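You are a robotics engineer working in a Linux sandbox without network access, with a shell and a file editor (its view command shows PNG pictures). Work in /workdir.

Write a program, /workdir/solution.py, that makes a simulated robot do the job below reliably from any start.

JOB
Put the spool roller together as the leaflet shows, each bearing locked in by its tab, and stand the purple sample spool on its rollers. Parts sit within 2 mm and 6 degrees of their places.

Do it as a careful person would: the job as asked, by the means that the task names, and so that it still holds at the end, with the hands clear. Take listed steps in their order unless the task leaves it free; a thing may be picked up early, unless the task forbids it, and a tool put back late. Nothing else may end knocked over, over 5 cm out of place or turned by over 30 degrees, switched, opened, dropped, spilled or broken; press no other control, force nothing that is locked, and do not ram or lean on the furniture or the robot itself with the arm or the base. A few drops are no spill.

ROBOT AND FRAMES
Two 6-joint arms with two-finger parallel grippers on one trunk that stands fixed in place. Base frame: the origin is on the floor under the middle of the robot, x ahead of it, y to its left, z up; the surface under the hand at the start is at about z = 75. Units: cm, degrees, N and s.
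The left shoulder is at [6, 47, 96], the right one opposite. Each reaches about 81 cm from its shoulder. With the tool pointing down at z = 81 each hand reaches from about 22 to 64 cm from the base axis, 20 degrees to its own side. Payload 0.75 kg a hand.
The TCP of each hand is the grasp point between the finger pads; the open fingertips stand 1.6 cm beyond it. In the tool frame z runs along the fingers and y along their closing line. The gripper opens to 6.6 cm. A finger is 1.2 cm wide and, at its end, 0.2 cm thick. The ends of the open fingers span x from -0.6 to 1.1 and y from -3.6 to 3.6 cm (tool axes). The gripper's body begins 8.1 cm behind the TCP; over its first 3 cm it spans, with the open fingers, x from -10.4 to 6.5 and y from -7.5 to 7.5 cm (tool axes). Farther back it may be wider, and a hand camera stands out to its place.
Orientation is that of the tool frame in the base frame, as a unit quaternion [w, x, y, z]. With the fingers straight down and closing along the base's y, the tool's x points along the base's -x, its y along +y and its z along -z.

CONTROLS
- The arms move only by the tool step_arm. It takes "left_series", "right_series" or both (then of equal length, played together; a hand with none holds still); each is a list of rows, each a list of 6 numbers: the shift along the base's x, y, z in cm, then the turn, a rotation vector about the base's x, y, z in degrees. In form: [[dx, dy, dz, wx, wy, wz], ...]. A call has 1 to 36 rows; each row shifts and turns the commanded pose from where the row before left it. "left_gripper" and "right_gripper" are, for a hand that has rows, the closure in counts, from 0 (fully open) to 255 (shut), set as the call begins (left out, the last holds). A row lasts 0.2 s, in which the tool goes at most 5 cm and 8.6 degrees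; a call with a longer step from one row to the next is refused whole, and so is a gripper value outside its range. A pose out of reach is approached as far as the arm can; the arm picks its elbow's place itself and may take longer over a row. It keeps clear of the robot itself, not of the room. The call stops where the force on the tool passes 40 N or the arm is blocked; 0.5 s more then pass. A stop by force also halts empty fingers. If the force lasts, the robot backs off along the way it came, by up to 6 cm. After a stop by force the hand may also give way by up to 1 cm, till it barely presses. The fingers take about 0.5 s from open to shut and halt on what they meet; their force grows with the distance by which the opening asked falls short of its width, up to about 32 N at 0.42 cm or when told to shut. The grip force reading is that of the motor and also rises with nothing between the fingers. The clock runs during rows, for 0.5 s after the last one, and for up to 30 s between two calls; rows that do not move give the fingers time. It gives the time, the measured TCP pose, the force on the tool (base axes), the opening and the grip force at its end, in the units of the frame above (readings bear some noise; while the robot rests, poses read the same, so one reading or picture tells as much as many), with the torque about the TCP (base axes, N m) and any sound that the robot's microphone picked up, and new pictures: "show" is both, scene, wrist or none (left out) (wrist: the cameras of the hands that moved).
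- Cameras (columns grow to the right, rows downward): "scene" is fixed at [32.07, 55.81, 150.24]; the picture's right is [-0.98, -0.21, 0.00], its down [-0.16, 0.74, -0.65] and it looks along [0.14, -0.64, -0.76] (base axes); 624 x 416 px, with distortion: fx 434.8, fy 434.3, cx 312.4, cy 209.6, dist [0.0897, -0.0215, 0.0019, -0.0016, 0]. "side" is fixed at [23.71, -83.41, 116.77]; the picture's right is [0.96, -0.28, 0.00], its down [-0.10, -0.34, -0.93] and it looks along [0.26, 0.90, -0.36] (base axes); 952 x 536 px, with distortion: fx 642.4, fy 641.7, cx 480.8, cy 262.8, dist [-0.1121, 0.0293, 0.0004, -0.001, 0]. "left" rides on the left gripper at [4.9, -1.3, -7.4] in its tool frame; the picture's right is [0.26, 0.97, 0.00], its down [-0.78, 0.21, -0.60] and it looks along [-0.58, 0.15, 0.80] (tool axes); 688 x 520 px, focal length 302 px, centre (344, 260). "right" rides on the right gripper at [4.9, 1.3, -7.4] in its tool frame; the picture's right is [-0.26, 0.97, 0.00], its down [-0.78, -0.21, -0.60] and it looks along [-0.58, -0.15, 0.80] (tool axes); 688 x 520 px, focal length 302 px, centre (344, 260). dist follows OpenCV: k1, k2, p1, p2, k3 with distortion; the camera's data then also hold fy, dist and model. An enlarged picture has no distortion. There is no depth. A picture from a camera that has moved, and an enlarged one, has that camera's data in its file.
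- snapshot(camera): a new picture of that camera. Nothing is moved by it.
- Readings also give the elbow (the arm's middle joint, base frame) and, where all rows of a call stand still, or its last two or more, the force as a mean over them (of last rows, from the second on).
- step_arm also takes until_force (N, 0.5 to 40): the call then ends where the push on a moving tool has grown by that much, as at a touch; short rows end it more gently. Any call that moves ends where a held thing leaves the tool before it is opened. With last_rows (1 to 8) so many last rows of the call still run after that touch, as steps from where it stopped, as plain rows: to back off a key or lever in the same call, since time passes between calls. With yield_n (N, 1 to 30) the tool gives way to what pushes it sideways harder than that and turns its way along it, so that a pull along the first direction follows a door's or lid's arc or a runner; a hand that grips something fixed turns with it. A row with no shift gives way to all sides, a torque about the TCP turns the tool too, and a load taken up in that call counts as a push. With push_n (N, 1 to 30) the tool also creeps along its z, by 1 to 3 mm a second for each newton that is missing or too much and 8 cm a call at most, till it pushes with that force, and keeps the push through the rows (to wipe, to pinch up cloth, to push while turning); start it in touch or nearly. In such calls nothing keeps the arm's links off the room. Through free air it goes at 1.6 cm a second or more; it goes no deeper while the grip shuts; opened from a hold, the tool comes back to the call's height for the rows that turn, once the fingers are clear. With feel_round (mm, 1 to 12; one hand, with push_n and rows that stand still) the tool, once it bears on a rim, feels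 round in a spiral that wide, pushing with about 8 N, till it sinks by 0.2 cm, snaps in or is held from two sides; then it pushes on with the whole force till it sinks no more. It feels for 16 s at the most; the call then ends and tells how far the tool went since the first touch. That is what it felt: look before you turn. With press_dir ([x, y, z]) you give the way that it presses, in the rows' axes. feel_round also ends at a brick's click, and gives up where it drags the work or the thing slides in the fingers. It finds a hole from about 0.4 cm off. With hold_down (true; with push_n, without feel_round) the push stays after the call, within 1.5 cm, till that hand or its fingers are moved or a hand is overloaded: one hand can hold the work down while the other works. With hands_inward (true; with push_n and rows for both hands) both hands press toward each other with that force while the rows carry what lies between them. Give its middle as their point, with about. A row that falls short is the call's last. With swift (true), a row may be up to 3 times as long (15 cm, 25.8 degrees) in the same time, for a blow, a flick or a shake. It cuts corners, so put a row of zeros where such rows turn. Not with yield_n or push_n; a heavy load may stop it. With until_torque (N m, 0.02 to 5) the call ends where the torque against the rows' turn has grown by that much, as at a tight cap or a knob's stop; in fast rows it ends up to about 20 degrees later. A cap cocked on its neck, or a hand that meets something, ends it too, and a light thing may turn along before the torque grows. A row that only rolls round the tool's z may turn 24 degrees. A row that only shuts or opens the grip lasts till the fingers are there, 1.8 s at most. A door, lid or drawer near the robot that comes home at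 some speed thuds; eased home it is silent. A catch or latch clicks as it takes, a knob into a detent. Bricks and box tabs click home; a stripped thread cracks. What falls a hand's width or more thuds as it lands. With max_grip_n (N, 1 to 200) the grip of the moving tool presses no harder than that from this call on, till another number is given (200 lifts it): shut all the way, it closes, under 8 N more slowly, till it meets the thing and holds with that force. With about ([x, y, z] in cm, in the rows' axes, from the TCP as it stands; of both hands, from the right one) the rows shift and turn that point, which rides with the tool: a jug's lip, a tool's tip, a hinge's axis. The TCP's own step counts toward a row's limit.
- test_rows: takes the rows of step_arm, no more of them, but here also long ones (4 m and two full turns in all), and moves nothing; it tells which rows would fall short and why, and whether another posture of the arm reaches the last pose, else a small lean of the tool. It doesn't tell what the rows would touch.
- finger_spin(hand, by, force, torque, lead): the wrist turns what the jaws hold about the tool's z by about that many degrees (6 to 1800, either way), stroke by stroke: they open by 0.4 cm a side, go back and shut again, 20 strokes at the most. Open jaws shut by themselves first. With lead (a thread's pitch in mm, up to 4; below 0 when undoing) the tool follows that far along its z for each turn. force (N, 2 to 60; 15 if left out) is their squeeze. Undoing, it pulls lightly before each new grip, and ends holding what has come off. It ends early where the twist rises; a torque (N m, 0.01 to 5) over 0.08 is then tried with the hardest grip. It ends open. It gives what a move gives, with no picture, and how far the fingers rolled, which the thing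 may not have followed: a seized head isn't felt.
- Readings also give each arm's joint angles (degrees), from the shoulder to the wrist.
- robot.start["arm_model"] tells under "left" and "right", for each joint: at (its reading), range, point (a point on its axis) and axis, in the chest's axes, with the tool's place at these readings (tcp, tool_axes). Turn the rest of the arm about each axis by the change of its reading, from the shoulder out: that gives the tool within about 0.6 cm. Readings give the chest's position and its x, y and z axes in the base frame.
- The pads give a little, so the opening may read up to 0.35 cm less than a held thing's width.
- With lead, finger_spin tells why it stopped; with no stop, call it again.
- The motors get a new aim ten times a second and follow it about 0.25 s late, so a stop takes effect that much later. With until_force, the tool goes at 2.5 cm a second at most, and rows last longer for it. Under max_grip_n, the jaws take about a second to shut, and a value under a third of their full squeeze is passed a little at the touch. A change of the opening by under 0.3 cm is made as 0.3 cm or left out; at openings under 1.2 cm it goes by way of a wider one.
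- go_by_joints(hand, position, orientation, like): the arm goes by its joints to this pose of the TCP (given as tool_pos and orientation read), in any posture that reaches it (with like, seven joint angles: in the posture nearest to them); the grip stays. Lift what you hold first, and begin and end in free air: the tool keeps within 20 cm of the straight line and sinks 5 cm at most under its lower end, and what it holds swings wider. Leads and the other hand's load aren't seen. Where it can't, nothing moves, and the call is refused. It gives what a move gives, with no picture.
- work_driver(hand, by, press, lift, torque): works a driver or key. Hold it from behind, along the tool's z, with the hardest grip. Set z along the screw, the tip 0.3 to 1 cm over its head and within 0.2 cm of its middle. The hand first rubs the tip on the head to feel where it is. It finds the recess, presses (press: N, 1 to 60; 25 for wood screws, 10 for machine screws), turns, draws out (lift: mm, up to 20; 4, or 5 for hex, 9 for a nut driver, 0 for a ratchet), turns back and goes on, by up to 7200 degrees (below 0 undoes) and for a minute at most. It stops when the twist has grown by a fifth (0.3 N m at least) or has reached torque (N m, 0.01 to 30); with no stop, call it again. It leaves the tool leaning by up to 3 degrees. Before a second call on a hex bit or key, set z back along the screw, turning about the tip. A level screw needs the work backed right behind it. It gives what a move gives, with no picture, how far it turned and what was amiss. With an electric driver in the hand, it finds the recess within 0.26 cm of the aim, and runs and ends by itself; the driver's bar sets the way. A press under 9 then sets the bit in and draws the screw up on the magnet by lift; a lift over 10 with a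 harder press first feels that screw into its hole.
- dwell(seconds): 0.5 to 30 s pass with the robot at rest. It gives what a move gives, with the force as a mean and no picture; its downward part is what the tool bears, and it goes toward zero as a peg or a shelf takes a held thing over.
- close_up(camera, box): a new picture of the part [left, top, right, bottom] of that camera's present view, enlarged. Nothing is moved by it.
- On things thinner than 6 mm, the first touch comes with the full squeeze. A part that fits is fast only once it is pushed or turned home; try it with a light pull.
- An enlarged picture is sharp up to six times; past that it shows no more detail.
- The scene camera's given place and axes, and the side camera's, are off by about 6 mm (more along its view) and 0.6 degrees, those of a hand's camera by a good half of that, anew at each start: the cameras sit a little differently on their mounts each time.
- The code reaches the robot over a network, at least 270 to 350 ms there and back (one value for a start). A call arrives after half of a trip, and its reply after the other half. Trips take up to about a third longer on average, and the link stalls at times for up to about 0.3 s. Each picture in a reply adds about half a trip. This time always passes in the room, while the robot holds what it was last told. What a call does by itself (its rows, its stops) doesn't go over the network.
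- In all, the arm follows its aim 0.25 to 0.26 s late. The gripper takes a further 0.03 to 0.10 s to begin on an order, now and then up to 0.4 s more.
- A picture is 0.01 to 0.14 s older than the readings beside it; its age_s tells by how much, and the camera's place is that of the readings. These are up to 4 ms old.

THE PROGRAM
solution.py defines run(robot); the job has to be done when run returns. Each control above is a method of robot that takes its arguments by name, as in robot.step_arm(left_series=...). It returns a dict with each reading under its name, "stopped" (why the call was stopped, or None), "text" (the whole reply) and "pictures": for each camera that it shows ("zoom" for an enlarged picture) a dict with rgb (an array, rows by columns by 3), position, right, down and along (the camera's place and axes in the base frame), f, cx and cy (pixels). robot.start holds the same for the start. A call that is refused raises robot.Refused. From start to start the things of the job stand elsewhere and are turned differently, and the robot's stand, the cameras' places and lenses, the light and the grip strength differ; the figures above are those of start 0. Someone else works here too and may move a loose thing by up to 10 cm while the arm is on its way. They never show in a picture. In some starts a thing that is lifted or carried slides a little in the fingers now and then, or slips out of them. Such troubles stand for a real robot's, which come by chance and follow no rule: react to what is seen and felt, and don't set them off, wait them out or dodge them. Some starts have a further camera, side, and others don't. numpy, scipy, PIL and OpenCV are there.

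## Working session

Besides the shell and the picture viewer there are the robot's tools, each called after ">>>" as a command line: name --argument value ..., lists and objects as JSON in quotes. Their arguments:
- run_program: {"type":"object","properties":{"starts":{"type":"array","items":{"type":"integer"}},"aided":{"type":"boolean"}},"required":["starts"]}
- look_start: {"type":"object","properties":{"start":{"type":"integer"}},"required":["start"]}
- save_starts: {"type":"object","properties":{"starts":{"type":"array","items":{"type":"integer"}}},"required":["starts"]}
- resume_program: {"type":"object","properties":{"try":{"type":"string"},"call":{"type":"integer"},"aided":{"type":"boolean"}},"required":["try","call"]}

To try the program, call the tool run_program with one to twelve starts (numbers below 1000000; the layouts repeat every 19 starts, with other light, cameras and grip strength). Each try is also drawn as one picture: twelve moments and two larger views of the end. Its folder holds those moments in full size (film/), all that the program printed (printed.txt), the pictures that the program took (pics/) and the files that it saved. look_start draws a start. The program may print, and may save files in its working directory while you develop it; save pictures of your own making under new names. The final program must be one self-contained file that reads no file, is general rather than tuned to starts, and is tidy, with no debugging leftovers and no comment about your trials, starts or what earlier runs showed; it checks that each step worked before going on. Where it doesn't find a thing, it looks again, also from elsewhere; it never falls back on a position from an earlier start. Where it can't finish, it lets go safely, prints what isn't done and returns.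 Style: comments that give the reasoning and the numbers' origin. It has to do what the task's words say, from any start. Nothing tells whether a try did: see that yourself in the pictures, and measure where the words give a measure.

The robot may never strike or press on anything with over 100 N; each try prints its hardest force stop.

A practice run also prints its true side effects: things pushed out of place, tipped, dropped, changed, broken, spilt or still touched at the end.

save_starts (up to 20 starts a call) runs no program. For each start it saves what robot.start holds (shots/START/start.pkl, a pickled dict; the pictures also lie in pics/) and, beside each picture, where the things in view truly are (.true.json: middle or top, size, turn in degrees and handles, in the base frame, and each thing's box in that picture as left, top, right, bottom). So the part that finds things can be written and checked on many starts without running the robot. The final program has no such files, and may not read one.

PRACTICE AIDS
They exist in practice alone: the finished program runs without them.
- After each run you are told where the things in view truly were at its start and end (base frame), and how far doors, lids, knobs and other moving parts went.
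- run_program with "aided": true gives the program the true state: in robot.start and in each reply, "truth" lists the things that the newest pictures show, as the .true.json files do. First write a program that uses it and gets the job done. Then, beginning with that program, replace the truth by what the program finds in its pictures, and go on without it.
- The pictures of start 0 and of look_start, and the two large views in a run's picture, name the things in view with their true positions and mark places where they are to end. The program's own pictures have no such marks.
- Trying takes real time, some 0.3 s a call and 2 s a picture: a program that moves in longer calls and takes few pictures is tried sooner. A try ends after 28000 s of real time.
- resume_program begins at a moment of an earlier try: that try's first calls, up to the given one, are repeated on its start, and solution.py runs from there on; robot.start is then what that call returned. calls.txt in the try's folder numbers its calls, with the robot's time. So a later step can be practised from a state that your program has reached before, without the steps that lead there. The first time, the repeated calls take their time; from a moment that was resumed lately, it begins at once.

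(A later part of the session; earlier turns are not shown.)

>>> run_program --starts '[1,4]'

```text
start 1: the program ran to its end; ended at 241 s after 122 calls; force stops 0; side effects: none; picture: runs/016_start1/film.png
truly, at the start (base frame, cm): roller base middle [55.2, 6.9, 75.7], turned 79.0 degrees; side frame middle [45.3, 22.1, 77.9], turned 88.0 degrees; roller middle [51.8, 30.2, 76.7], turned -92.0 degrees; small bearing middle [40.5, 27.6, 76.5], turned -92.0 degrees; locking tab middle [40.2, 32.4, 77.2], turned -92.0 degrees; small bearing middle [45.5, 27.4, 76.5], turned -92.0 degrees; locking tab middle [45.7, 32.2, 77.2], turned -92.0 degrees; side frame middle [46.4, -9.5, 77.9], turned -86.0 degrees; roller middle [53.1, -17.5, 76.7], turned -86.0 degrees; small bearing middle [41.7, -15.2, 76.5], turned -86.0 degrees; locking tab middle [41.6, -20.0, 77.2], turned -86.0 degrees; small bearing middle [45.7, -16.8, 76.5], turned 98.0 degrees; locking tab middle [48.8, -24.0, 75.9], turned -21.0 degrees; filament guide middle [46.0, 42.4, 77.7], turned -92.0 degrees; sample spool middle [47.9, -30.6, 82.0], turned -86.0 degrees; roller tray middle [45.7, 34.4, 75.6], turned -92.0 degrees
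truly, at the end (base frame, cm): roller base middle [55.2, 6.9, 75.7], turned 79.0 degrees; side frame middle [45.3, 22.1, 77.9], turned 88.0 degrees; roller middle [51.8, 30.2, 76.7], turned -92.0 degrees; small bearing middle [40.5, 27.6, 76.5], turned -92.0 degrees; locking tab middle [40.2, 32.4, 77.2], turned -92.0 degrees; small bearing middle [45.5, 27.4, 76.5], turned -92.0 degrees; locking tab middle [45.7, 32.2, 77.2], turned -92.0 degrees; side frame middle [46.4, -9.5, 77.9], turned -86.0 degrees; roller middle [53.1, -17.5, 76.7], turned -86.0 degrees; small bearing middle [41.7, -15.2, 76.5], turned -86.0 degrees; locking tab middle [41.6, -20.0, 77.2], turned -86.0 degrees; small bearing middle [45.7, -16.8, 76.5], turned 98.0 degrees; locking tab middle [48.8, -24.0, 75.9], turned -21.0 degrees; filament guide middle [46.0, 42.4, 77.7], turned -92.0 degrees; sample spool middle [47.9, -30.6, 82.0], turned -86.0 degrees; roller tray middle [45.7, 34.4, 75.6], turned -92.0 degrees

start 4: the program ran to its end; ended at 238 s after 114 calls; force stops 0; side effects: none; picture: runs/016_start4/film.png
truly, at the start (base frame, cm): roller base middle [45.2, -7.2, 75.7], turned 81.0 degrees; side frame middle [45.9, 6.6, 77.9], turned 93.0 degrees; roller middle [51.7, 15.3, 76.7], turned -87.0 degrees; small bearing middle [40.7, 11.7, 76.5], turned -87.0 degrees; locking tab middle [39.9, 16.5, 77.2], turned -87.0 degrees; small bearing middle [45.7, 12.0, 76.5], turned -87.0 degrees; locking tab middle [45.4, 16.8, 77.2], turned -87.0 degrees; side frame middle [48.1, -25.0, 77.9], turned -93.0 degrees; roller middle [55.9, -32.1, 76.7], turned -83.0 degrees; small bearing middle [42.8, -30.1, 76.5], turned -93.0 degrees; locking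 tab middle [41.5, -38.6, 75.9], turned -63.0 degrees; small bearing middle [49.7, -33.0, 76.5], turned -144.0 degrees; locking tab middle [46.3, -39.2, 75.9], turned 132.0 degrees; filament guide middle [44.9, 27.0, 77.7], turned -87.0 degrees; sample spool middle [47.0, -46.1, 82.0], turned -93.0 degrees; spool tray middle [47.4, -37.3, 75.6], turned -93.0 degrees
truly, at the end (base frame, cm): roller base middle [45.2, -7.2, 75.7], turned 81.0 degrees; side frame middle [45.9, 6.6, 77.9], turned 93.0 degrees; roller middle [51.7, 15.3, 76.7], turned -87.0 degrees; small bearing middle [40.7, 11.7, 76.5], turned -87.0 degrees; locking tab middle [39.9, 16.5, 77.2], turned -87.0 degrees; small bearing middle [45.7, 12.0, 76.5], turned -87.0 degrees; locking tab middle [45.4, 16.8, 77.2], turned -87.0 degrees; side frame middle [48.1, -25.0, 77.9], turned -93.0 degrees; roller middle [55.9, -32.1, 76.7], turned -83.0 degrees; small bearing middle [42.8, -30.1, 76.5], turned -93.0 degrees; locking tab middle [41.5, -38.6, 75.9], turned -63.0 degrees; small bearing middle [49.7, -33.0, 76.5], turned -144.0 degrees; locking tab middle [46.3, -39.2, 75.9], turned 132.0 degrees; filament guide middle [44.9, 27.0, 77.7], turned -87.0 degrees; sample spool middle [47.0, -46.1, 82.0], turned -93.0 degrees; spool tray middle [47.4, -37.3, 75.6], turned -93.0 degrees
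```

```bash
cd /workdir; ls; ls dev dev/src runs; wc -l dev/src/*.py
```

```text
dev
pics
runs
shots
solution.py
start0
t.py
dev:
a1.py
a2.py
a3.py
base.py
base_fit.pkl
bearing_fit.pkl
build.sh
cal.pkl
dbg.py
dev.py
e1.py
e10.py
e11.py
e12.py
e13.py
e2.py
e3.py
e4.py
e5.py
e6.py
e7.py
e8.py
e9.py
frame_fit.pkl
geo.py
guide_fit.pkl
lib.py
m_fing.py
m_frame.py
m_rest.py
mont.py
olddev.py
quiet.py
roller_fit.pkl
shape.py
spool_fit.pkl
src
t1.py
t10.py
t2.py
t3.py
t4.py
t5.py
t6.py
t7.py
t8.py
t9.py
tab_fit.pkl
truth.pkl
x.py

dev/src:
10_geo.py
20_shapes.py
30_arm.py
40_vision.py
50_kinds.py
60_calib.py
70_cell.py

runs:
002_start0
003_start0
004_start1
004_start5
005_start1
005_start5
006_start0
006_start1
006_start8
007_start9
008_start19
008_start20
008_start21
008_start22
008_start23
008_start25
008_start26
008_start27
008_start29
008_start30
008_start31
008_start32
009_start9
010_start9
011_start9
012_start9
013_start9
014_start9
015_start9
016_start1
016_start4
  102 dev/src/10_geo.py
  332 dev/src/20_shapes.py
  189 dev/src/30_arm.py
  194 dev/src/40_vision.py
   58 dev/src/50_kinds.py
   59 dev/src/60_calib.py
  256 dev/src/70_cell.py
 1190 total
```

```bash
cd /workdir/dev; cat src/00*.py src/10_geo.py src/20_shapes.py
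```

```text
"""Put the spool roller together as the leaflet shows and stand the sample spool on it."""
import functools
import itertools
import math

import cv2
import numpy as np
from scipy.ndimage import gaussian_filter1d
from scipy.spatial import ConvexHull

UP = np.array([0.0, 0.0, 1.0])
RAD = math.pi / 180


def rot(vector):
    """The rotation matrix of a rotation vector in degrees."""
    return cv2.Rodrigues(np.asarray(vector, float) * RAD)[0]


def rotvec(R):
    return cv2.Rodrigues(np.ascontiguousarray(R))[0].ravel() / RAD


def pose(turn=(0, 0, 0), at=(0, 0, 0)):
    """A 4 x 4 pose from a rotation (matrix or vector) and a place."""
    T = np.eye(4)
    T[:3, :3] = turn if np.ndim(turn) == 2 else rot(turn)
    T[:3, 3] = at
    return T


def inv(T):
    return pose(T[:3, :3].T, -T[:3, :3].T @ T[:3, 3])


def carry(T, points):
    return np.asarray(points) @ T[:3, :3].T + T[:3, 3]


def nudge(T, step):
    """T shifted by step[:3] and turned in place by step[3:], both along the outer axes."""
    return pose(rot(step[3:]) @ T[:3, :3], T[:3, 3] + step[:3])


def shifted(T, by):
    return pose(T[:3, :3], T[:3, 3] + by)


def about(pivot, turn, by=(0, 0, 0)):
    """The motion that turns about a point and then shifts."""
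    return pose(turn, np.add(pivot, by)) @ pose(at=np.negative(pivot))


def heading(T):
    return math.atan2(T[1, 0], T[0, 0]) / RAD


def level(T, z):
    """T set upright at that height."""
    return pose((0, 0, heading(T)), (*T[:2, 3], z))


def apart(T, T0):
    """The nudge that takes T0 to T."""
    return np.concatenate([T[:3, 3] - T0[:3, 3], rotvec(T[:3, :3] @ T0[:3, :3].T)])


def unit(v):
    return v / (np.linalg.norm(v, axis=-1, keepdims=True) + 1e-12)


def norm(v):
    return float(np.linalg.norm(v))


def angle(a, b):
    return math.acos(np.clip(unit(a) @ unit(b), -1, 1)) / RAD


def spread(sigmas, T=None, pivot=None):
    """The covariance of a nudge of T, from deviations along and about the axes of pivot."""
    cov = np.diag(np.square(sigmas, dtype=float))
    if T is None:
        return cov
    pivot = T if pivot is None else pivot
    A = np.kron(np.eye(2), pivot[:3, :3])
    A[:3, 3:] = np.cross(pivot[:3, :3].T, T[:3, 3] - pivot[:3, 3]).T * RAD
    return A @ cov @ A.T


def blurred(info, cov):
    """What is left of an information matrix once an error of covariance cov is added."""
    return info - info @ np.linalg.solve(info + np.linalg.inv(cov), info)


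def fuse(expected, cov, seen, info):
    """Weigh a pose seen against one expected; gives the result and their misfit in deviations."""
    miss = apart(seen, expected)
    step = np.linalg.solve(np.linalg.inv(cov) + info, info @ miss)
    return nudge(expected, step), math.sqrt(max(0.0, miss @ blurred(info, cov) @ miss))


AXES = {'x': (1, 2, 0), 'y': (2, 0, 1), 'z': (0, 1, 2)}


def lift(axis, flat, height):
    """Points in space from points in the plane across an axis."""
    points = np.zeros((len(flat), 3))
    a, b, c = AXES[axis]
    points[:, a], points[:, b], points[:, c] = flat[:, 0], flat[:, 1], height
    return points


def polygon(centre, radius, corners):
    turn = (np.arange(corners) + 0.5) * 2 * np.pi / corners
    return np.c_[np.cos(turn), np.sin(turn)] * radius + centre


def hull(points):
    """The planes (normal, distance) of the convex body round these points."""
    return np.unique(np.round(ConvexHull(points).equations * [1, 1, 1, -1], 6) + 0.0, axis=0)


def drum(axis, centre, radius, start, end):
    flat = polygon(centre, radius, 48 if radius > 3 else 24)
    return hull(np.vstack([lift(axis, flat, start), lift(axis, flat, end)]))


class Shape:
    """A body of convex pieces, each less an optional convex cut, with points along its edges."""

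    def __init__(self, spacing):
        self.spacing = spacing
        self.pieces, self.drums, self.lines = [], [], []

    def line(self, a, b, drawn=False):
        a, b = np.array(a, float), np.array(b, float)
        n = max(1, round(norm(b - a) / self.spacing))
        self.lines.append((a + np.outer((np.arange(n) + 0.5) / n, b - a),
                           np.tile(unit(b - a), (n, 1)), np.full(n, drawn)))

    def circle(self, axis, centre, radius, height, drawn=False):
        rim = polygon(0, 1, max(12, round(2 * np.pi * radius / self.spacing)))
        self.lines.append((lift(axis, rim * radius + centre, height),
                           lift(axis, rim[:, ::-1] * [-1, 1], 0), np.full(len(rim), drawn)))

    def loft(self, bottom, top, cut=None, edges=True):
        self.pieces.append((hull(np.vstack([bottom, top])), cut))
        for i in range(len(top) if edges else 0):
            self.line(bottom[i - 1], bottom[i])
            self.line(top[i - 1], top[i])
            self.line(bottom[i], top[i])

    def prism(self, axis, corners, start, end, **options):
        corners = np.array(corners, float)
        self.loft(lift(axis, corners, start), lift(axis, corners, end), **options)

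    def box(self, x0, x1, y0, y1, z0, z1, **options):
        self.prism('z', [(x0, y0), (x1, y0), (x1, y1), (x0, y1)], z0, z1, **options)

    def cylinder(self, axis, centre, radius, start, end, cut=None, rims=True):
        self.pieces.append((drum(axis, centre, radius, start, end), cut))
        for height in (start, end) if rims else ():
            self.circle(axis, centre, radius, height)
        n = max(2, round(abs(end - start) / self.spacing))
        self.drums.append((axis, np.array(centre, float), radius,
                           start + (np.arange(n) + 0.5) / n * (end - start)))

    def done(self):
        """Keep the points on real edges: a small ring round those is not half full, nor all."""
        points, tangents, drawn = map(np.concatenate, zip(*self.lines))
        a = unit(np.cross(tangents, np.eye(3)[np.abs(tangents).argmin(1)]))
        ring = polygon(0, 1, 16)
        ring = a[:, None] * ring[:, :1] + np.cross(tangents, a)[:, None] * ring[:, 1:]
        solid = self.distance(points[:, None] + 0.03 * ring) < 1e-6
        count = solid.sum(1)
        keep = drawn | ((count > 0) & (count <= 6)) | ((count >= 10) & (count <= 14))
        first = np.unique(np.round(points / 0.02).astype(int), axis=0, return_index=True)[1]
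        keep &= np.isin(np.arange(len(points)), first)
        self.points, self.tangents = points[keep], tangents[keep]
        self.outward = unit((ring * ~solid[..., None]).sum(1)[keep])
        self.skin = np.vstack([self.points] + [
            lift(axis, polygon(centre, radius, 12), height)
            for axis, centre, radius, heights in self.drums for height in heights[::4]])
        self.low, self.high = self.skin.min(0), self.skin.max(0)
        self.centre = (self.low + self.high) / 2
        self.radius = np.linalg.norm(self.skin - self.centre, axis=1).max()
        return self

    def distance(self, points):
        """How far points lie outside the body; too little off corners, which errs safe."""
        nearest = np.full(points.shape[:-1], np.inf)
        for planes, cut in self.pieces:
            d = (points @ planes[:, :3].T - planes[:, 3]).max(-1)
            if cut is not None:
                d = np.maximum(d, -(points @ cut[:, :3].T - cut[:, 3]).max(-1))
            nearest = np.minimum(nearest, d)
        return nearest

    def nearest(self, points, far):
        """The least distance of these points, if it is under far."""
        near = points[((points > self.low - far) & (points < self.high + far)).all(1)]
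        return min(far, self.distance(near).min()) if len(near) else far

    def edges(self, eye):
        """Points, tangents and outward ways of all edges, with the round sides seen from eye."""
        found = [(self.points, self.tangents, self.outward)]
        for axis, centre, radius, heights in self.drums:
            x, y = eye[list(AXES[axis][:2])] - centre
            for side in (-1, 1):
                turn = math.atan2(y, x) + side * math.acos(radius / max(radius, math.hypot(x, y)))
                way = np.tile([math.cos(turn), math.sin(turn)], (len(heights), 1))
                found.append((lift(axis, centre + radius * way, heights),
                              lift(axis, 0 * way, 1), lift(axis, way, 0)))
        return map(np.concatenate, zip(*found))

    def hides(self, eye, points):
        """Which of the sight lines from eye to points pass through the body."""
        rays = (points - eye).astype(np.float32)
        along = np.clip(rays @ (self.centre - eye) / (rays * rays).sum(1), 0, 1)
        near = np.linalg.norm(eye + along[:, None] * rays - self.centre, axis=1) < self.radius + 0.3
        hidden = np.zeros(len(points), bool)

        def span(planes, rays):
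            slope = planes[:, :3].astype(np.float32) @ rays.T + np.float32(1e-12)
            t = (planes[:, 3] - planes[:, :3] @ eye).astype(np.float32)[:, None] / slope
            return np.where(slope < 0, t, 0).max(0), np.where(slope > 0, t, 1).min(0).clip(max=1)

        for planes, cut in self.pieces:
            left = np.flatnonzero(near & ~hidden)
            if not len(left):
                break
            enter, leave = span(planes, rays[left])
            hit = enter < leave
            if cut is not None and hit.any():
                cut_enter, cut_leave = span(cut, rays[left[hit]])
                hit[hit] = (cut_enter > enter[hit]) | (cut_leave < leave[hit])
            hidden[left[hit]] = True
        return hidden


def clearance(bodies, others, far=1.0):
    """The least gap between two lists of (shape, pose) and to the table, if it is under far."""
    for shape, T in bodies:
        middle = carry(T, shape.centre)
        if middle[2] - shape.radius < TABLE + far:
            far = min(far, (shape.skin @ T[2, :3]).min() + T[2, 3] - TABLE)
        for other, U in others:
            if far > 0 and norm(carry(U, other.centre) - middle) < shape.radius + other.radius + far:
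                between = inv(U) @ T
                far = other.nearest(carry(between, shape.skin), far)
                far = shape.nearest(carry(inv(between), other.skin), far)
    return far


TABLE, TRAY_FLOOR = 75.0, 75.4
SEAT_X, SEAT_Z = 3.0, 3.4
SLOT_Y, SLOT_FLOOR, BASE_TOP = 3.65, 0.4, 1.3
HOLE_X = -5.64


def frame_shape():
    """Origin under the middle of the plate; x along it, y toward the housings, z up."""
    s = Shape(0.25)
    t = 0.567
    s.box(-5.2, 5.2, -t, t, 0, 1.4)
    for m in (-1, 1):
        c, seat = m * SEAT_X, (SEAT_Z, m * SEAT_X)
        pocket = drum('y', seat, 1.12, t - 0.72, 3)
        for k, end in ((m, m * 5.2), (-m, 0)):
            s.prism('y', [(1.4, end), (5, end), (5, c + k * 0.587), (4.8, c + k * 0.417),
                          (1.4, c + k * 0.417)], -t, t, cut=pocket)
            s.box(c + k * 1.525, c + k * 1.9, t, 1.189, 2.8, 4.98)
            s.box(c + k * 1.213, c + k * 1.525, 0.93, 1.189, 2.8, 4.98)
            s.line((c + k * 0.934, t, 2.8), (c + k * 0.934, 1.937, 2.8))
        s.box(c - 0.417, c + 0.417, -t, t, 1.4, 2.98, cut=pocket)
        s.box(c - 1.9, c + 1.9, t, 1.937, 1.9, 2.8, cut=drum('y', seat, 1.11, t - 0.01, 3))
        for radius, y in ((1.12, t), (1.12, t - 0.72), (1.11, 1.937)):
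            s.circle('y', seat, radius, y)
    return s.done()


def tab_shape():
    """Origin under the middle of the blade; x along its width, z up to the rounded head."""
    s = Shape(0.15)
    s.box(-1.5, 1.5, -0.15, 0.15, 0, 2.4)
    r = 0.1
    low, high = np.array([-1.1, -0.6, 2.4]) + r, np.array([1.1, 0.6, 3.6]) - r
    for axis, (a, b, c) in AXES.items():
        grown = np.eye(3)[c] * r
        s.box(*np.c_[low - grown, high + grown].ravel(), edges=False)
        for centre in itertools.product((low[a], high[a]), (low[b], high[b])):
            s.cylinder(axis, centre, r, low[c], high[c], rims=False)
    return s.done()


def bearing_shape():
    """A 608 bearing about the y axis, with the rims of its red seal."""
    s = Shape(0.15)
    s.cylinder('y', (0, 0), 1.1, -0.35, 0.35, cut=drum('y', (0, 0), 0.4, -1, 1))
    for y, radius in itertools.product((-0.35, 0.35), (0.4, 0.6, 0.925)):
        s.circle('y', (0, 0), radius, y, drawn=True)
    return s.done()


def roller_shape():
    """Body, flanges and stubs about the y axis."""
    s = Shape(0.2)
    s.cylinder('y', (0, 0), 0.9, -2.7, 2.7)
    for m in (-1, 1):
        s.cylinder('y', (0, 0), 1.3, m * 2.7, m * 3.0)
        s.cylinder('y', (0, 0), 0.39, m * 3.0, m * 4.15)
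    return s.done()


def guide_shape():
    """Origin under the post; the ring's axis lies along x."""
    s = Shape(0.15)
    s.box(-0.5, 0.5, -0.6, 0.6, 0, 2.9)
    s.cylinder('x', (0, 3.6), 1.0, -0.5, 0.5, cut=drum('x', (0, 3.6), 0.45, -1, 1))
    for x in (-0.5, 0.5):
        s.circle('x', (0, 3.6), 0.45, x)
    return s.done()


def base_shape():
    """Origin under the middle; the slots run along x, and the square hole lies at -x."""
    s = Shape(0.3)
    s.box(-6.6, 6.6, -6.5, 6.5, 0, SLOT_FLOOR, edges=False)
    for m in (-1, 1):
        for y0, y1 in ((0.62, 3.03), (4.27, 6.5)):
            s.box(-6.6, 6.6, m * y0, m * y1, 0, BASE_TOP, edges=False)
        for k in (-1, 1):
            s.box(k * 5.24, k * 6.6, m * 3.03, m * 4.27, 0, BASE_TOP, edges=False)
            s.line((k * 5.24, m * 3.03, BASE_TOP), (k * 5.24, m * 4.27, BASE_TOP))
            s.line((-5.24, m * (SLOT_Y + k * 0.62), BASE_TOP), (5.24, m * (SLOT_Y + k * 0.62), BASE_TOP))
        s.box(m * 6.6, HOLE_X + m * 0.52, -0.62, 0.62, 0, BASE_TOP, edges=False)
        s.line((HOLE_X - 0.52, m * 0.62, BASE_TOP), (HOLE_X + 0.52, m * 0.62, BASE_TOP))
        s.line((HOLE_X + m * 0.52, -0.62, BASE_TOP), (HOLE_X + m * 0.52, 0.62, BASE_TOP))
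        for z in (0, BASE_TOP):
            s.line((m * 6.6, -5.9, z), (m * 6.6, 5.9, z), drawn=True)
            s.line((-6, m * 6.5, z), (6, m * 6.5, z), drawn=True)
    return s.done()


def spool_shape():
    """Flanges and wound filament about the y axis."""
    s = Shape(0.5)
    hub = drum('y', (0, 0), 2.7, -4, 4)
    s.cylinder('y', (0, 0), 5.7, -2.21, 2.21, cut=hub)
    for m in (-1, 1):
        s.cylinder('y', (0, 0), 6.6, m * 2.21, m * 2.5, cut=hub)
        s.circle('y', (0, 0), 2.7, m * 2.5)
    return s.done()


def rails_shape(inner, outer, half_length, height):
    """Two low rails along y, on which a round part lies."""
    s = Shape(0.25)
    for m in (-1, 1):
        s.box(m * inner, m * outer, -half_length, half_length, 0, height)
    return s.done()


def holder_shape(half_x, half_y, wall, height):
    """A low wall round the place of a part on a tray."""
    s = Shape(0.25)
    for m in (-1, 1):
        s.box(-half_x - wall, half_x + wall, m * half_y, m * (half_y + wall), 0, height)
        s.box(m * half_x, m * (half_x + wall), -half_y, half_y, 0, height)
    return s.done()


# Cross-sections of a finger in the tool's axes, from the tip back: z, x from and to, y from and to.
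# Its inner face leans, so the tip touches first.
FINGER = [(1.6, -0.145, 0.85, 0, 0.155), (-2.5, -1.65, 1.64, 0.4, 2.0),
          (-3.6, -3.0, 3.0, 0.5, 3.4), (-8.1, -3.1, 3.1, 0.9, 4.2)]


def finger_sections(side, gap=0.0):
    return [np.array([(x1, y0, z), (x0, y0, z), (x0, y1, z), (x1, y1, z)]) * [1, side, 1] + [0, side * gap / 2, 0]
            for z, x0, x1, y0, y1 in FINGER]


def finger_shape(side):
    s = Shape(0.2)
    sections = finger_sections(side)
    s.loft(*sections[:2])
    s.spacing = 1.0
    s.loft(np.vstack(sections[1:3]), sections[3], edges=False)
    for i, k in itertools.product(range(4), (2, 3)):
        s.line(sections[k][i], sections[k][i - 1], drawn=True)
        s.line(sections[k][i], sections[k - 1][i], drawn=True)
    return s.done()


def fingertips_shape(gap):
    """The ends of both fingers, whose straight edges show where the camera sits."""
    s = Shape(0.15)
    for side in (-1, 1):
        tip, middle = finger_sections(side, gap)[:2]
        s.loft(tip, middle, edges=False)
        for i in range(4):
            s.line(tip[i - 1], tip[i], drawn=True)
            s.line(tip[i], tip[i] + 0.7 * (middle[i] - tip[i]), drawn=True)
    return s.done()


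def palm_shape():
    """The gripper's body, its camera and the wrist."""
    s = Shape(1.5)
    s.box(-10.4, 6.5, -7.5, 7.5, -14, -8.1)
    s.box(3.5, 6.5, -3, 3, -8.1, -6.8)
    s.box(-4.5, 4.5, -4.5, 4.5, -24, -14)
    return s.done()


def block(*bounds):
    s = Shape(2.0)
    s.box(*bounds)
    return s.done()


def tray_shape():
    s = holder_shape(9.5, 16.0, 0.5, 0.9)
    s.box(-10, 10, -16.5, 16.5, -0.4, 0, edges=False)
    return s


FINGERS = {side: finger_shape(side) for side in (-1, 1)}
PALM = palm_shape()
FOREARM_BODY = block(-3, 3, -3, 3, 0, 30)
STAND = block(0, 12.5, -60, 60, 76, 92)
cat: 'src/00*.py': No such file or directory
```

```bash
cd /workdir/dev; cat src/30_arm.py
```

```text
UPPER_ARM, FOREARM, HAND = 30.594, 30.0, 20.0
ELBOW_BEND = 11.31
DOWN = np.diag([-1.0, 1.0, -1.0])
OPEN = 6.6
VIEW, FOCAL = np.array([688, 520]), 302.3
STIFFNESS = np.array([43, 265, 227, 78, 37, 10.4]) * 100 * RAD
DEAD_BAND = np.array([0.2, 0.72, 0.43, 0.1, 0.1, 0.3])
WEIGHT = np.array([[0, 0, 0, 0], [1.0, 0.46, 0.09, 0], [0, 0.62, 0, 0], [0, 0, 0.63, 0], [0, 0, 0.52, 0], [0, 0, 0, -0.23]])


class Stopped(Exception):
    """A move ended early."""


class Arm:
    """One arm, moved in true poses: its readings are corrected by what its camera has seen."""

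    def __init__(self, robot, name):
        self.robot, self.name = robot, name
        self.side = 1 if name == 'left' else -1
        self.shoulder = np.array([6.0, 47.0 * self.side, 96.0])
        self.signs = np.array([-self.side, 1, 1, -self.side, 1, -self.side])
        self.read(robot.start)
        self.aim = self.q.copy()
        self.sag = np.zeros(6)
        self.held = None
        self.drawn_mount = inv(self.read_pose) @ camera_pose(robot.start['pictures'][name])
        self.set_errors(np.zeros(18))

    def set_errors(self, errors):
        """Offsets of the six joints, of the arm's foot (a nudge) and of the camera on its mount."""
        self.errors = errors
        self.foot = nudge(pose(at=self.shoulder), errors[6:12]) @ pose(at=-self.shoulder)
        self.mount = nudge(self.drawn_mount, errors[12:])

    def links(self, q):
        """The tool's pose by the drawing, with each joint's axis and a point on it."""
        a = q * self.signs
        turned = rot((0, 0, a[0]))
        forearm = turned @ rot((0, a[1] + a[2], 0))
        rolled = forearm @ rot((0, 0, a[3]))
        R = rolled @ rot((0, a[4], 0)) @ rot((0, 0, a[5]))
        elbow = self.shoulder + UPPER_ARM * (turned @ rot((0, a[1] + ELBOW_BEND, 0)))[:, 2]
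        wrist = elbow + FOREARM * forearm[:, 2]
        axes = np.array([UP, turned[:, 1], turned[:, 1], forearm[:, 2], rolled[:, 1], R[:, 2]])
        points = np.array([self.shoulder, self.shoulder, elbow, wrist, wrist, wrist])
        return pose(R, wrist + HAND * R[:, 2]), axes * self.signs[:, None], points

    def solve(self, T, least_bend=0.0):
        """The joint angles (elbow up) of a pose by the drawing; the arm stretches out if too far."""
        x, y, z = T[:3, 3] - HAND * T[:3, 2] - self.shoulder
        cos = (x * x + y * y + z * z - UPPER_ARM ** 2 - FOREARM ** 2) / (2 * UPPER_ARM * FOREARM)
        bend = max(least_bend * RAD, math.acos(min(1.0, max(-1.0, cos))))
        heading = math.atan2(y, x)
        rise = math.atan2(math.hypot(x, y), z) - math.atan2(
            FOREARM * math.sin(bend), UPPER_ARM + FOREARM * math.cos(bend))
        M = (rot((0, 0, heading / RAD)) @ rot((0, (rise + bend) / RAD, 0))).T @ T[:3, :3]
        q = np.array([heading, rise, bend, math.atan2(M[1, 2], M[0, 2]),
                      math.acos(min(1.0, max(-1.0, M[2, 2]))), math.atan2(M[2, 1], -M[2, 0])])
        return q / RAD * self.signs + [0, -ELBOW_BEND, ELBOW_BEND, 0, 0, 0]

    def tool_at(self, q):
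        return self.foot @ self.links(q + self.errors[:6])[0]

    def joints_for(self, T):
        return self.solve(inv(self.foot) @ T, 15) - self.errors[:6]

    def room(self, T):
        """By how many degrees the joints keep inside their working ranges at this pose."""
        q = self.joints_for(T)
        stretch = norm(T[:3, 3] - HAND * T[:3, 2] - carry(self.foot, self.shoulder))
        return min(np.min(q - [-60, -60, 0, -110, 18, -168]), np.min([130, 67, 160, 110, 121, 168] - q),
                   6 * (59.8 - stretch))

    @property
    def tool(self):
        return self.tool_at(self.q)

    def read(self, reply):
        w, *v = reply[self.name + '_orientation']
        turn = unit(np.array(v)) * 2 * math.atan2(norm(v), w) / RAD
        self.read_pose = pose(turn, reply[self.name + '_tool_pos'])
        self.q = self.solve(self.read_pose)
        self.gap = reply[self.name + '_finger_gap']
        self.force = np.array(reply[self.name + '_contact_force'])
        self.reply = reply

    def play(self, aims, gap=None, **options):
        """Send these joint aims, a row each."""
        poses = [self.links(q)[0] for q in [self.aim] + list(aims)]
        rows = [apart(b, a).tolist() for a, b in zip(poses, poses[1:])]
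        if gap is not None:
            options[self.name + '_gripper'] = round(255 * (1 - min(gap, OPEN) / OPEN))
        for i in range(0, len(rows), 36):
            self.read(self.robot.step_arm(**{self.name + '_series': rows[i:i + 36]}, **options))
            if self.reply['stopped']:
                self.take_aim()
                raise Stopped(self.reply['stopped'])
        self.aim = np.array(aims[-1])

    def take_aim(self):
        """Give the arm its own pose as its aim, so that the aim is known again."""
        aim = self.q.copy()
        self.read(self.robot.go_by_joints(hand=self.name, position=list(self.reply[self.name + '_tool_pos']),
                                          orientation=list(self.reply[self.name + '_orientation'])))
        self.aim = aim

    def droop(self, q):
        """How far the aims must lead the joints to carry the arm's weight."""
        T, axes, points = self.links(q)
        levers = np.array([unit(points[2] - points[1]), unit(points[3] - points[2]), T[:3, 2], T[:3, 0]])
        return self.sag + (axes * (WEIGHT @ np.cross(levers, UP))).sum(1)

    def press(self, T, force, point, rows=2, rest=1):
        """Aim at T and beyond it by as much as makes the soft joints push with that force at point."""
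        q = self.joints_for(T)
        _, axes, points = self.links(q)
        torque = np.cross(axes, point - points) @ force
        goal = q + self.droop(q) + torque / STIFFNESS + DEAD_BAND * np.clip(torque / STIFFNESS / DEAD_BAND, -1, 1)
        self.play([self.aim + (goal - self.aim) * (i + 1) / rows for i in range(rows)] + [goal] * rest)

    def follow(self, path, speed=2.5, rest=2, learn=0.25, **options):
        """Move through joint angles in free air, at most speed cm a row, and learn the sag."""
        aims, before, last = [], self.q, self.aim
        for q in path:
            way = np.clip((q - before) / 0.1, -1, 1)
            goal = q + self.droop(q) + DEAD_BAND * way
            step = apart(self.links(goal)[0], self.links(last)[0])
            n = math.ceil(max(norm(step[:3]) / speed, np.abs(goal - last).max() / (2.4 * speed),
                              norm(step[3:]) / 6.5, 1e-6))
            aims += [last + (goal - last) * (i + 1) / n for i in range(n)]
            start, before, last = before, q, goal
        self.play(aims + [last] * rest, **options)
        slack = self.aim - self.q - self.droop(self.q)
        moved = np.abs(self.q - start) > 0.12
        expected = np.where(moved, DEAD_BAND * np.sign(self.q - start), np.clip(slack, -DEAD_BAND, DEAD_BAND))
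        self.sag += (slack - expected) * learn

    def line(self, T, start=None):
        """Joint angles along the straight way to T."""
        start = self.tool if start is None else start
        step = apart(T, start)
        n = math.ceil(max(norm(step[:3]) / 2.0, norm(step[3:]) / 5, 1e-6))
        return [self.joints_for(nudge(start, step * (i + 1) / n)) for i in range(n)]

    def move(self, T, **options):
        self.follow(self.line(T), **options)

    def settle(self, T, within=0.04, point=(0, 0, 1), tries=8):
        """Correct until a point of the tool is that near to where it would be at T."""
        for _ in range(tries):
            miss = (carry(self.tool, point) - carry(T, point)) * [1, 1, 0.4]
            if norm(miss) < within:
                break
            self.follow([self.joints_for(T)], rest=1)

    def grip(self, gap, rows=3, **options):
        self.play([self.aim] * rows, gap=gap, **options)

    def fingers(self, T=None, gap=None):
        """The fingers as (shape, pose), with the tool at T."""
        T, gap = self.tool if T is None else T, self.gap if gap is None else gap
        return [(shape, T @ pose(at=(0, side * gap / 2, 0))) for side, shape in FINGERS.items()]

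    def body(self, T, gap):
        """The hand and what it holds as (shape, pose), with the tool at T."""
        load = [(self.held.shape, T @ self.hold)] if self.held else []
        _, axes, points = self.links(self.joints_for(T) + self.errors[:6])
        along = unit(points[3] - points[2])
        forearm = self.foot @ pose(np.array([np.cross(axes[2], along), axes[2], along]).T, points[2])
        return self.fingers(T, gap) + [(PALM, T), (FOREARM_BODY, forearm)] + load

    def picture(self, point=None, radius=None):
        """A picture of the whole view, or an enlarged one of that radius round a point."""
        if point is None:
            reply = self.robot.snapshot(camera=self.name)
        else:
            x, y, z = carry(inv(self.tool @ self.mount), point)
            z = max(z, 1.0)
            half = VIEW / 2 * np.clip(radius * FOCAL / z / (VIEW[1] / 2), 1 / 6, 1)
            middle = np.clip(VIEW / 2 + np.array([x, y]) * FOCAL / z, half, VIEW - half)
            reply = self.robot.close_up(camera=self.name, box=[round(v) for v in (*(middle - half), *(middle + half))])
        raw, = reply['pictures'].values()
        # The arm creeps a little between calls; the camera's given place tells how far.
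        q = self.solve(camera_pose(raw) @ inv(self.drawn_mount))
        self.q = q
        return Picture(raw, self.tool @ self.mount, self.fingers())
```

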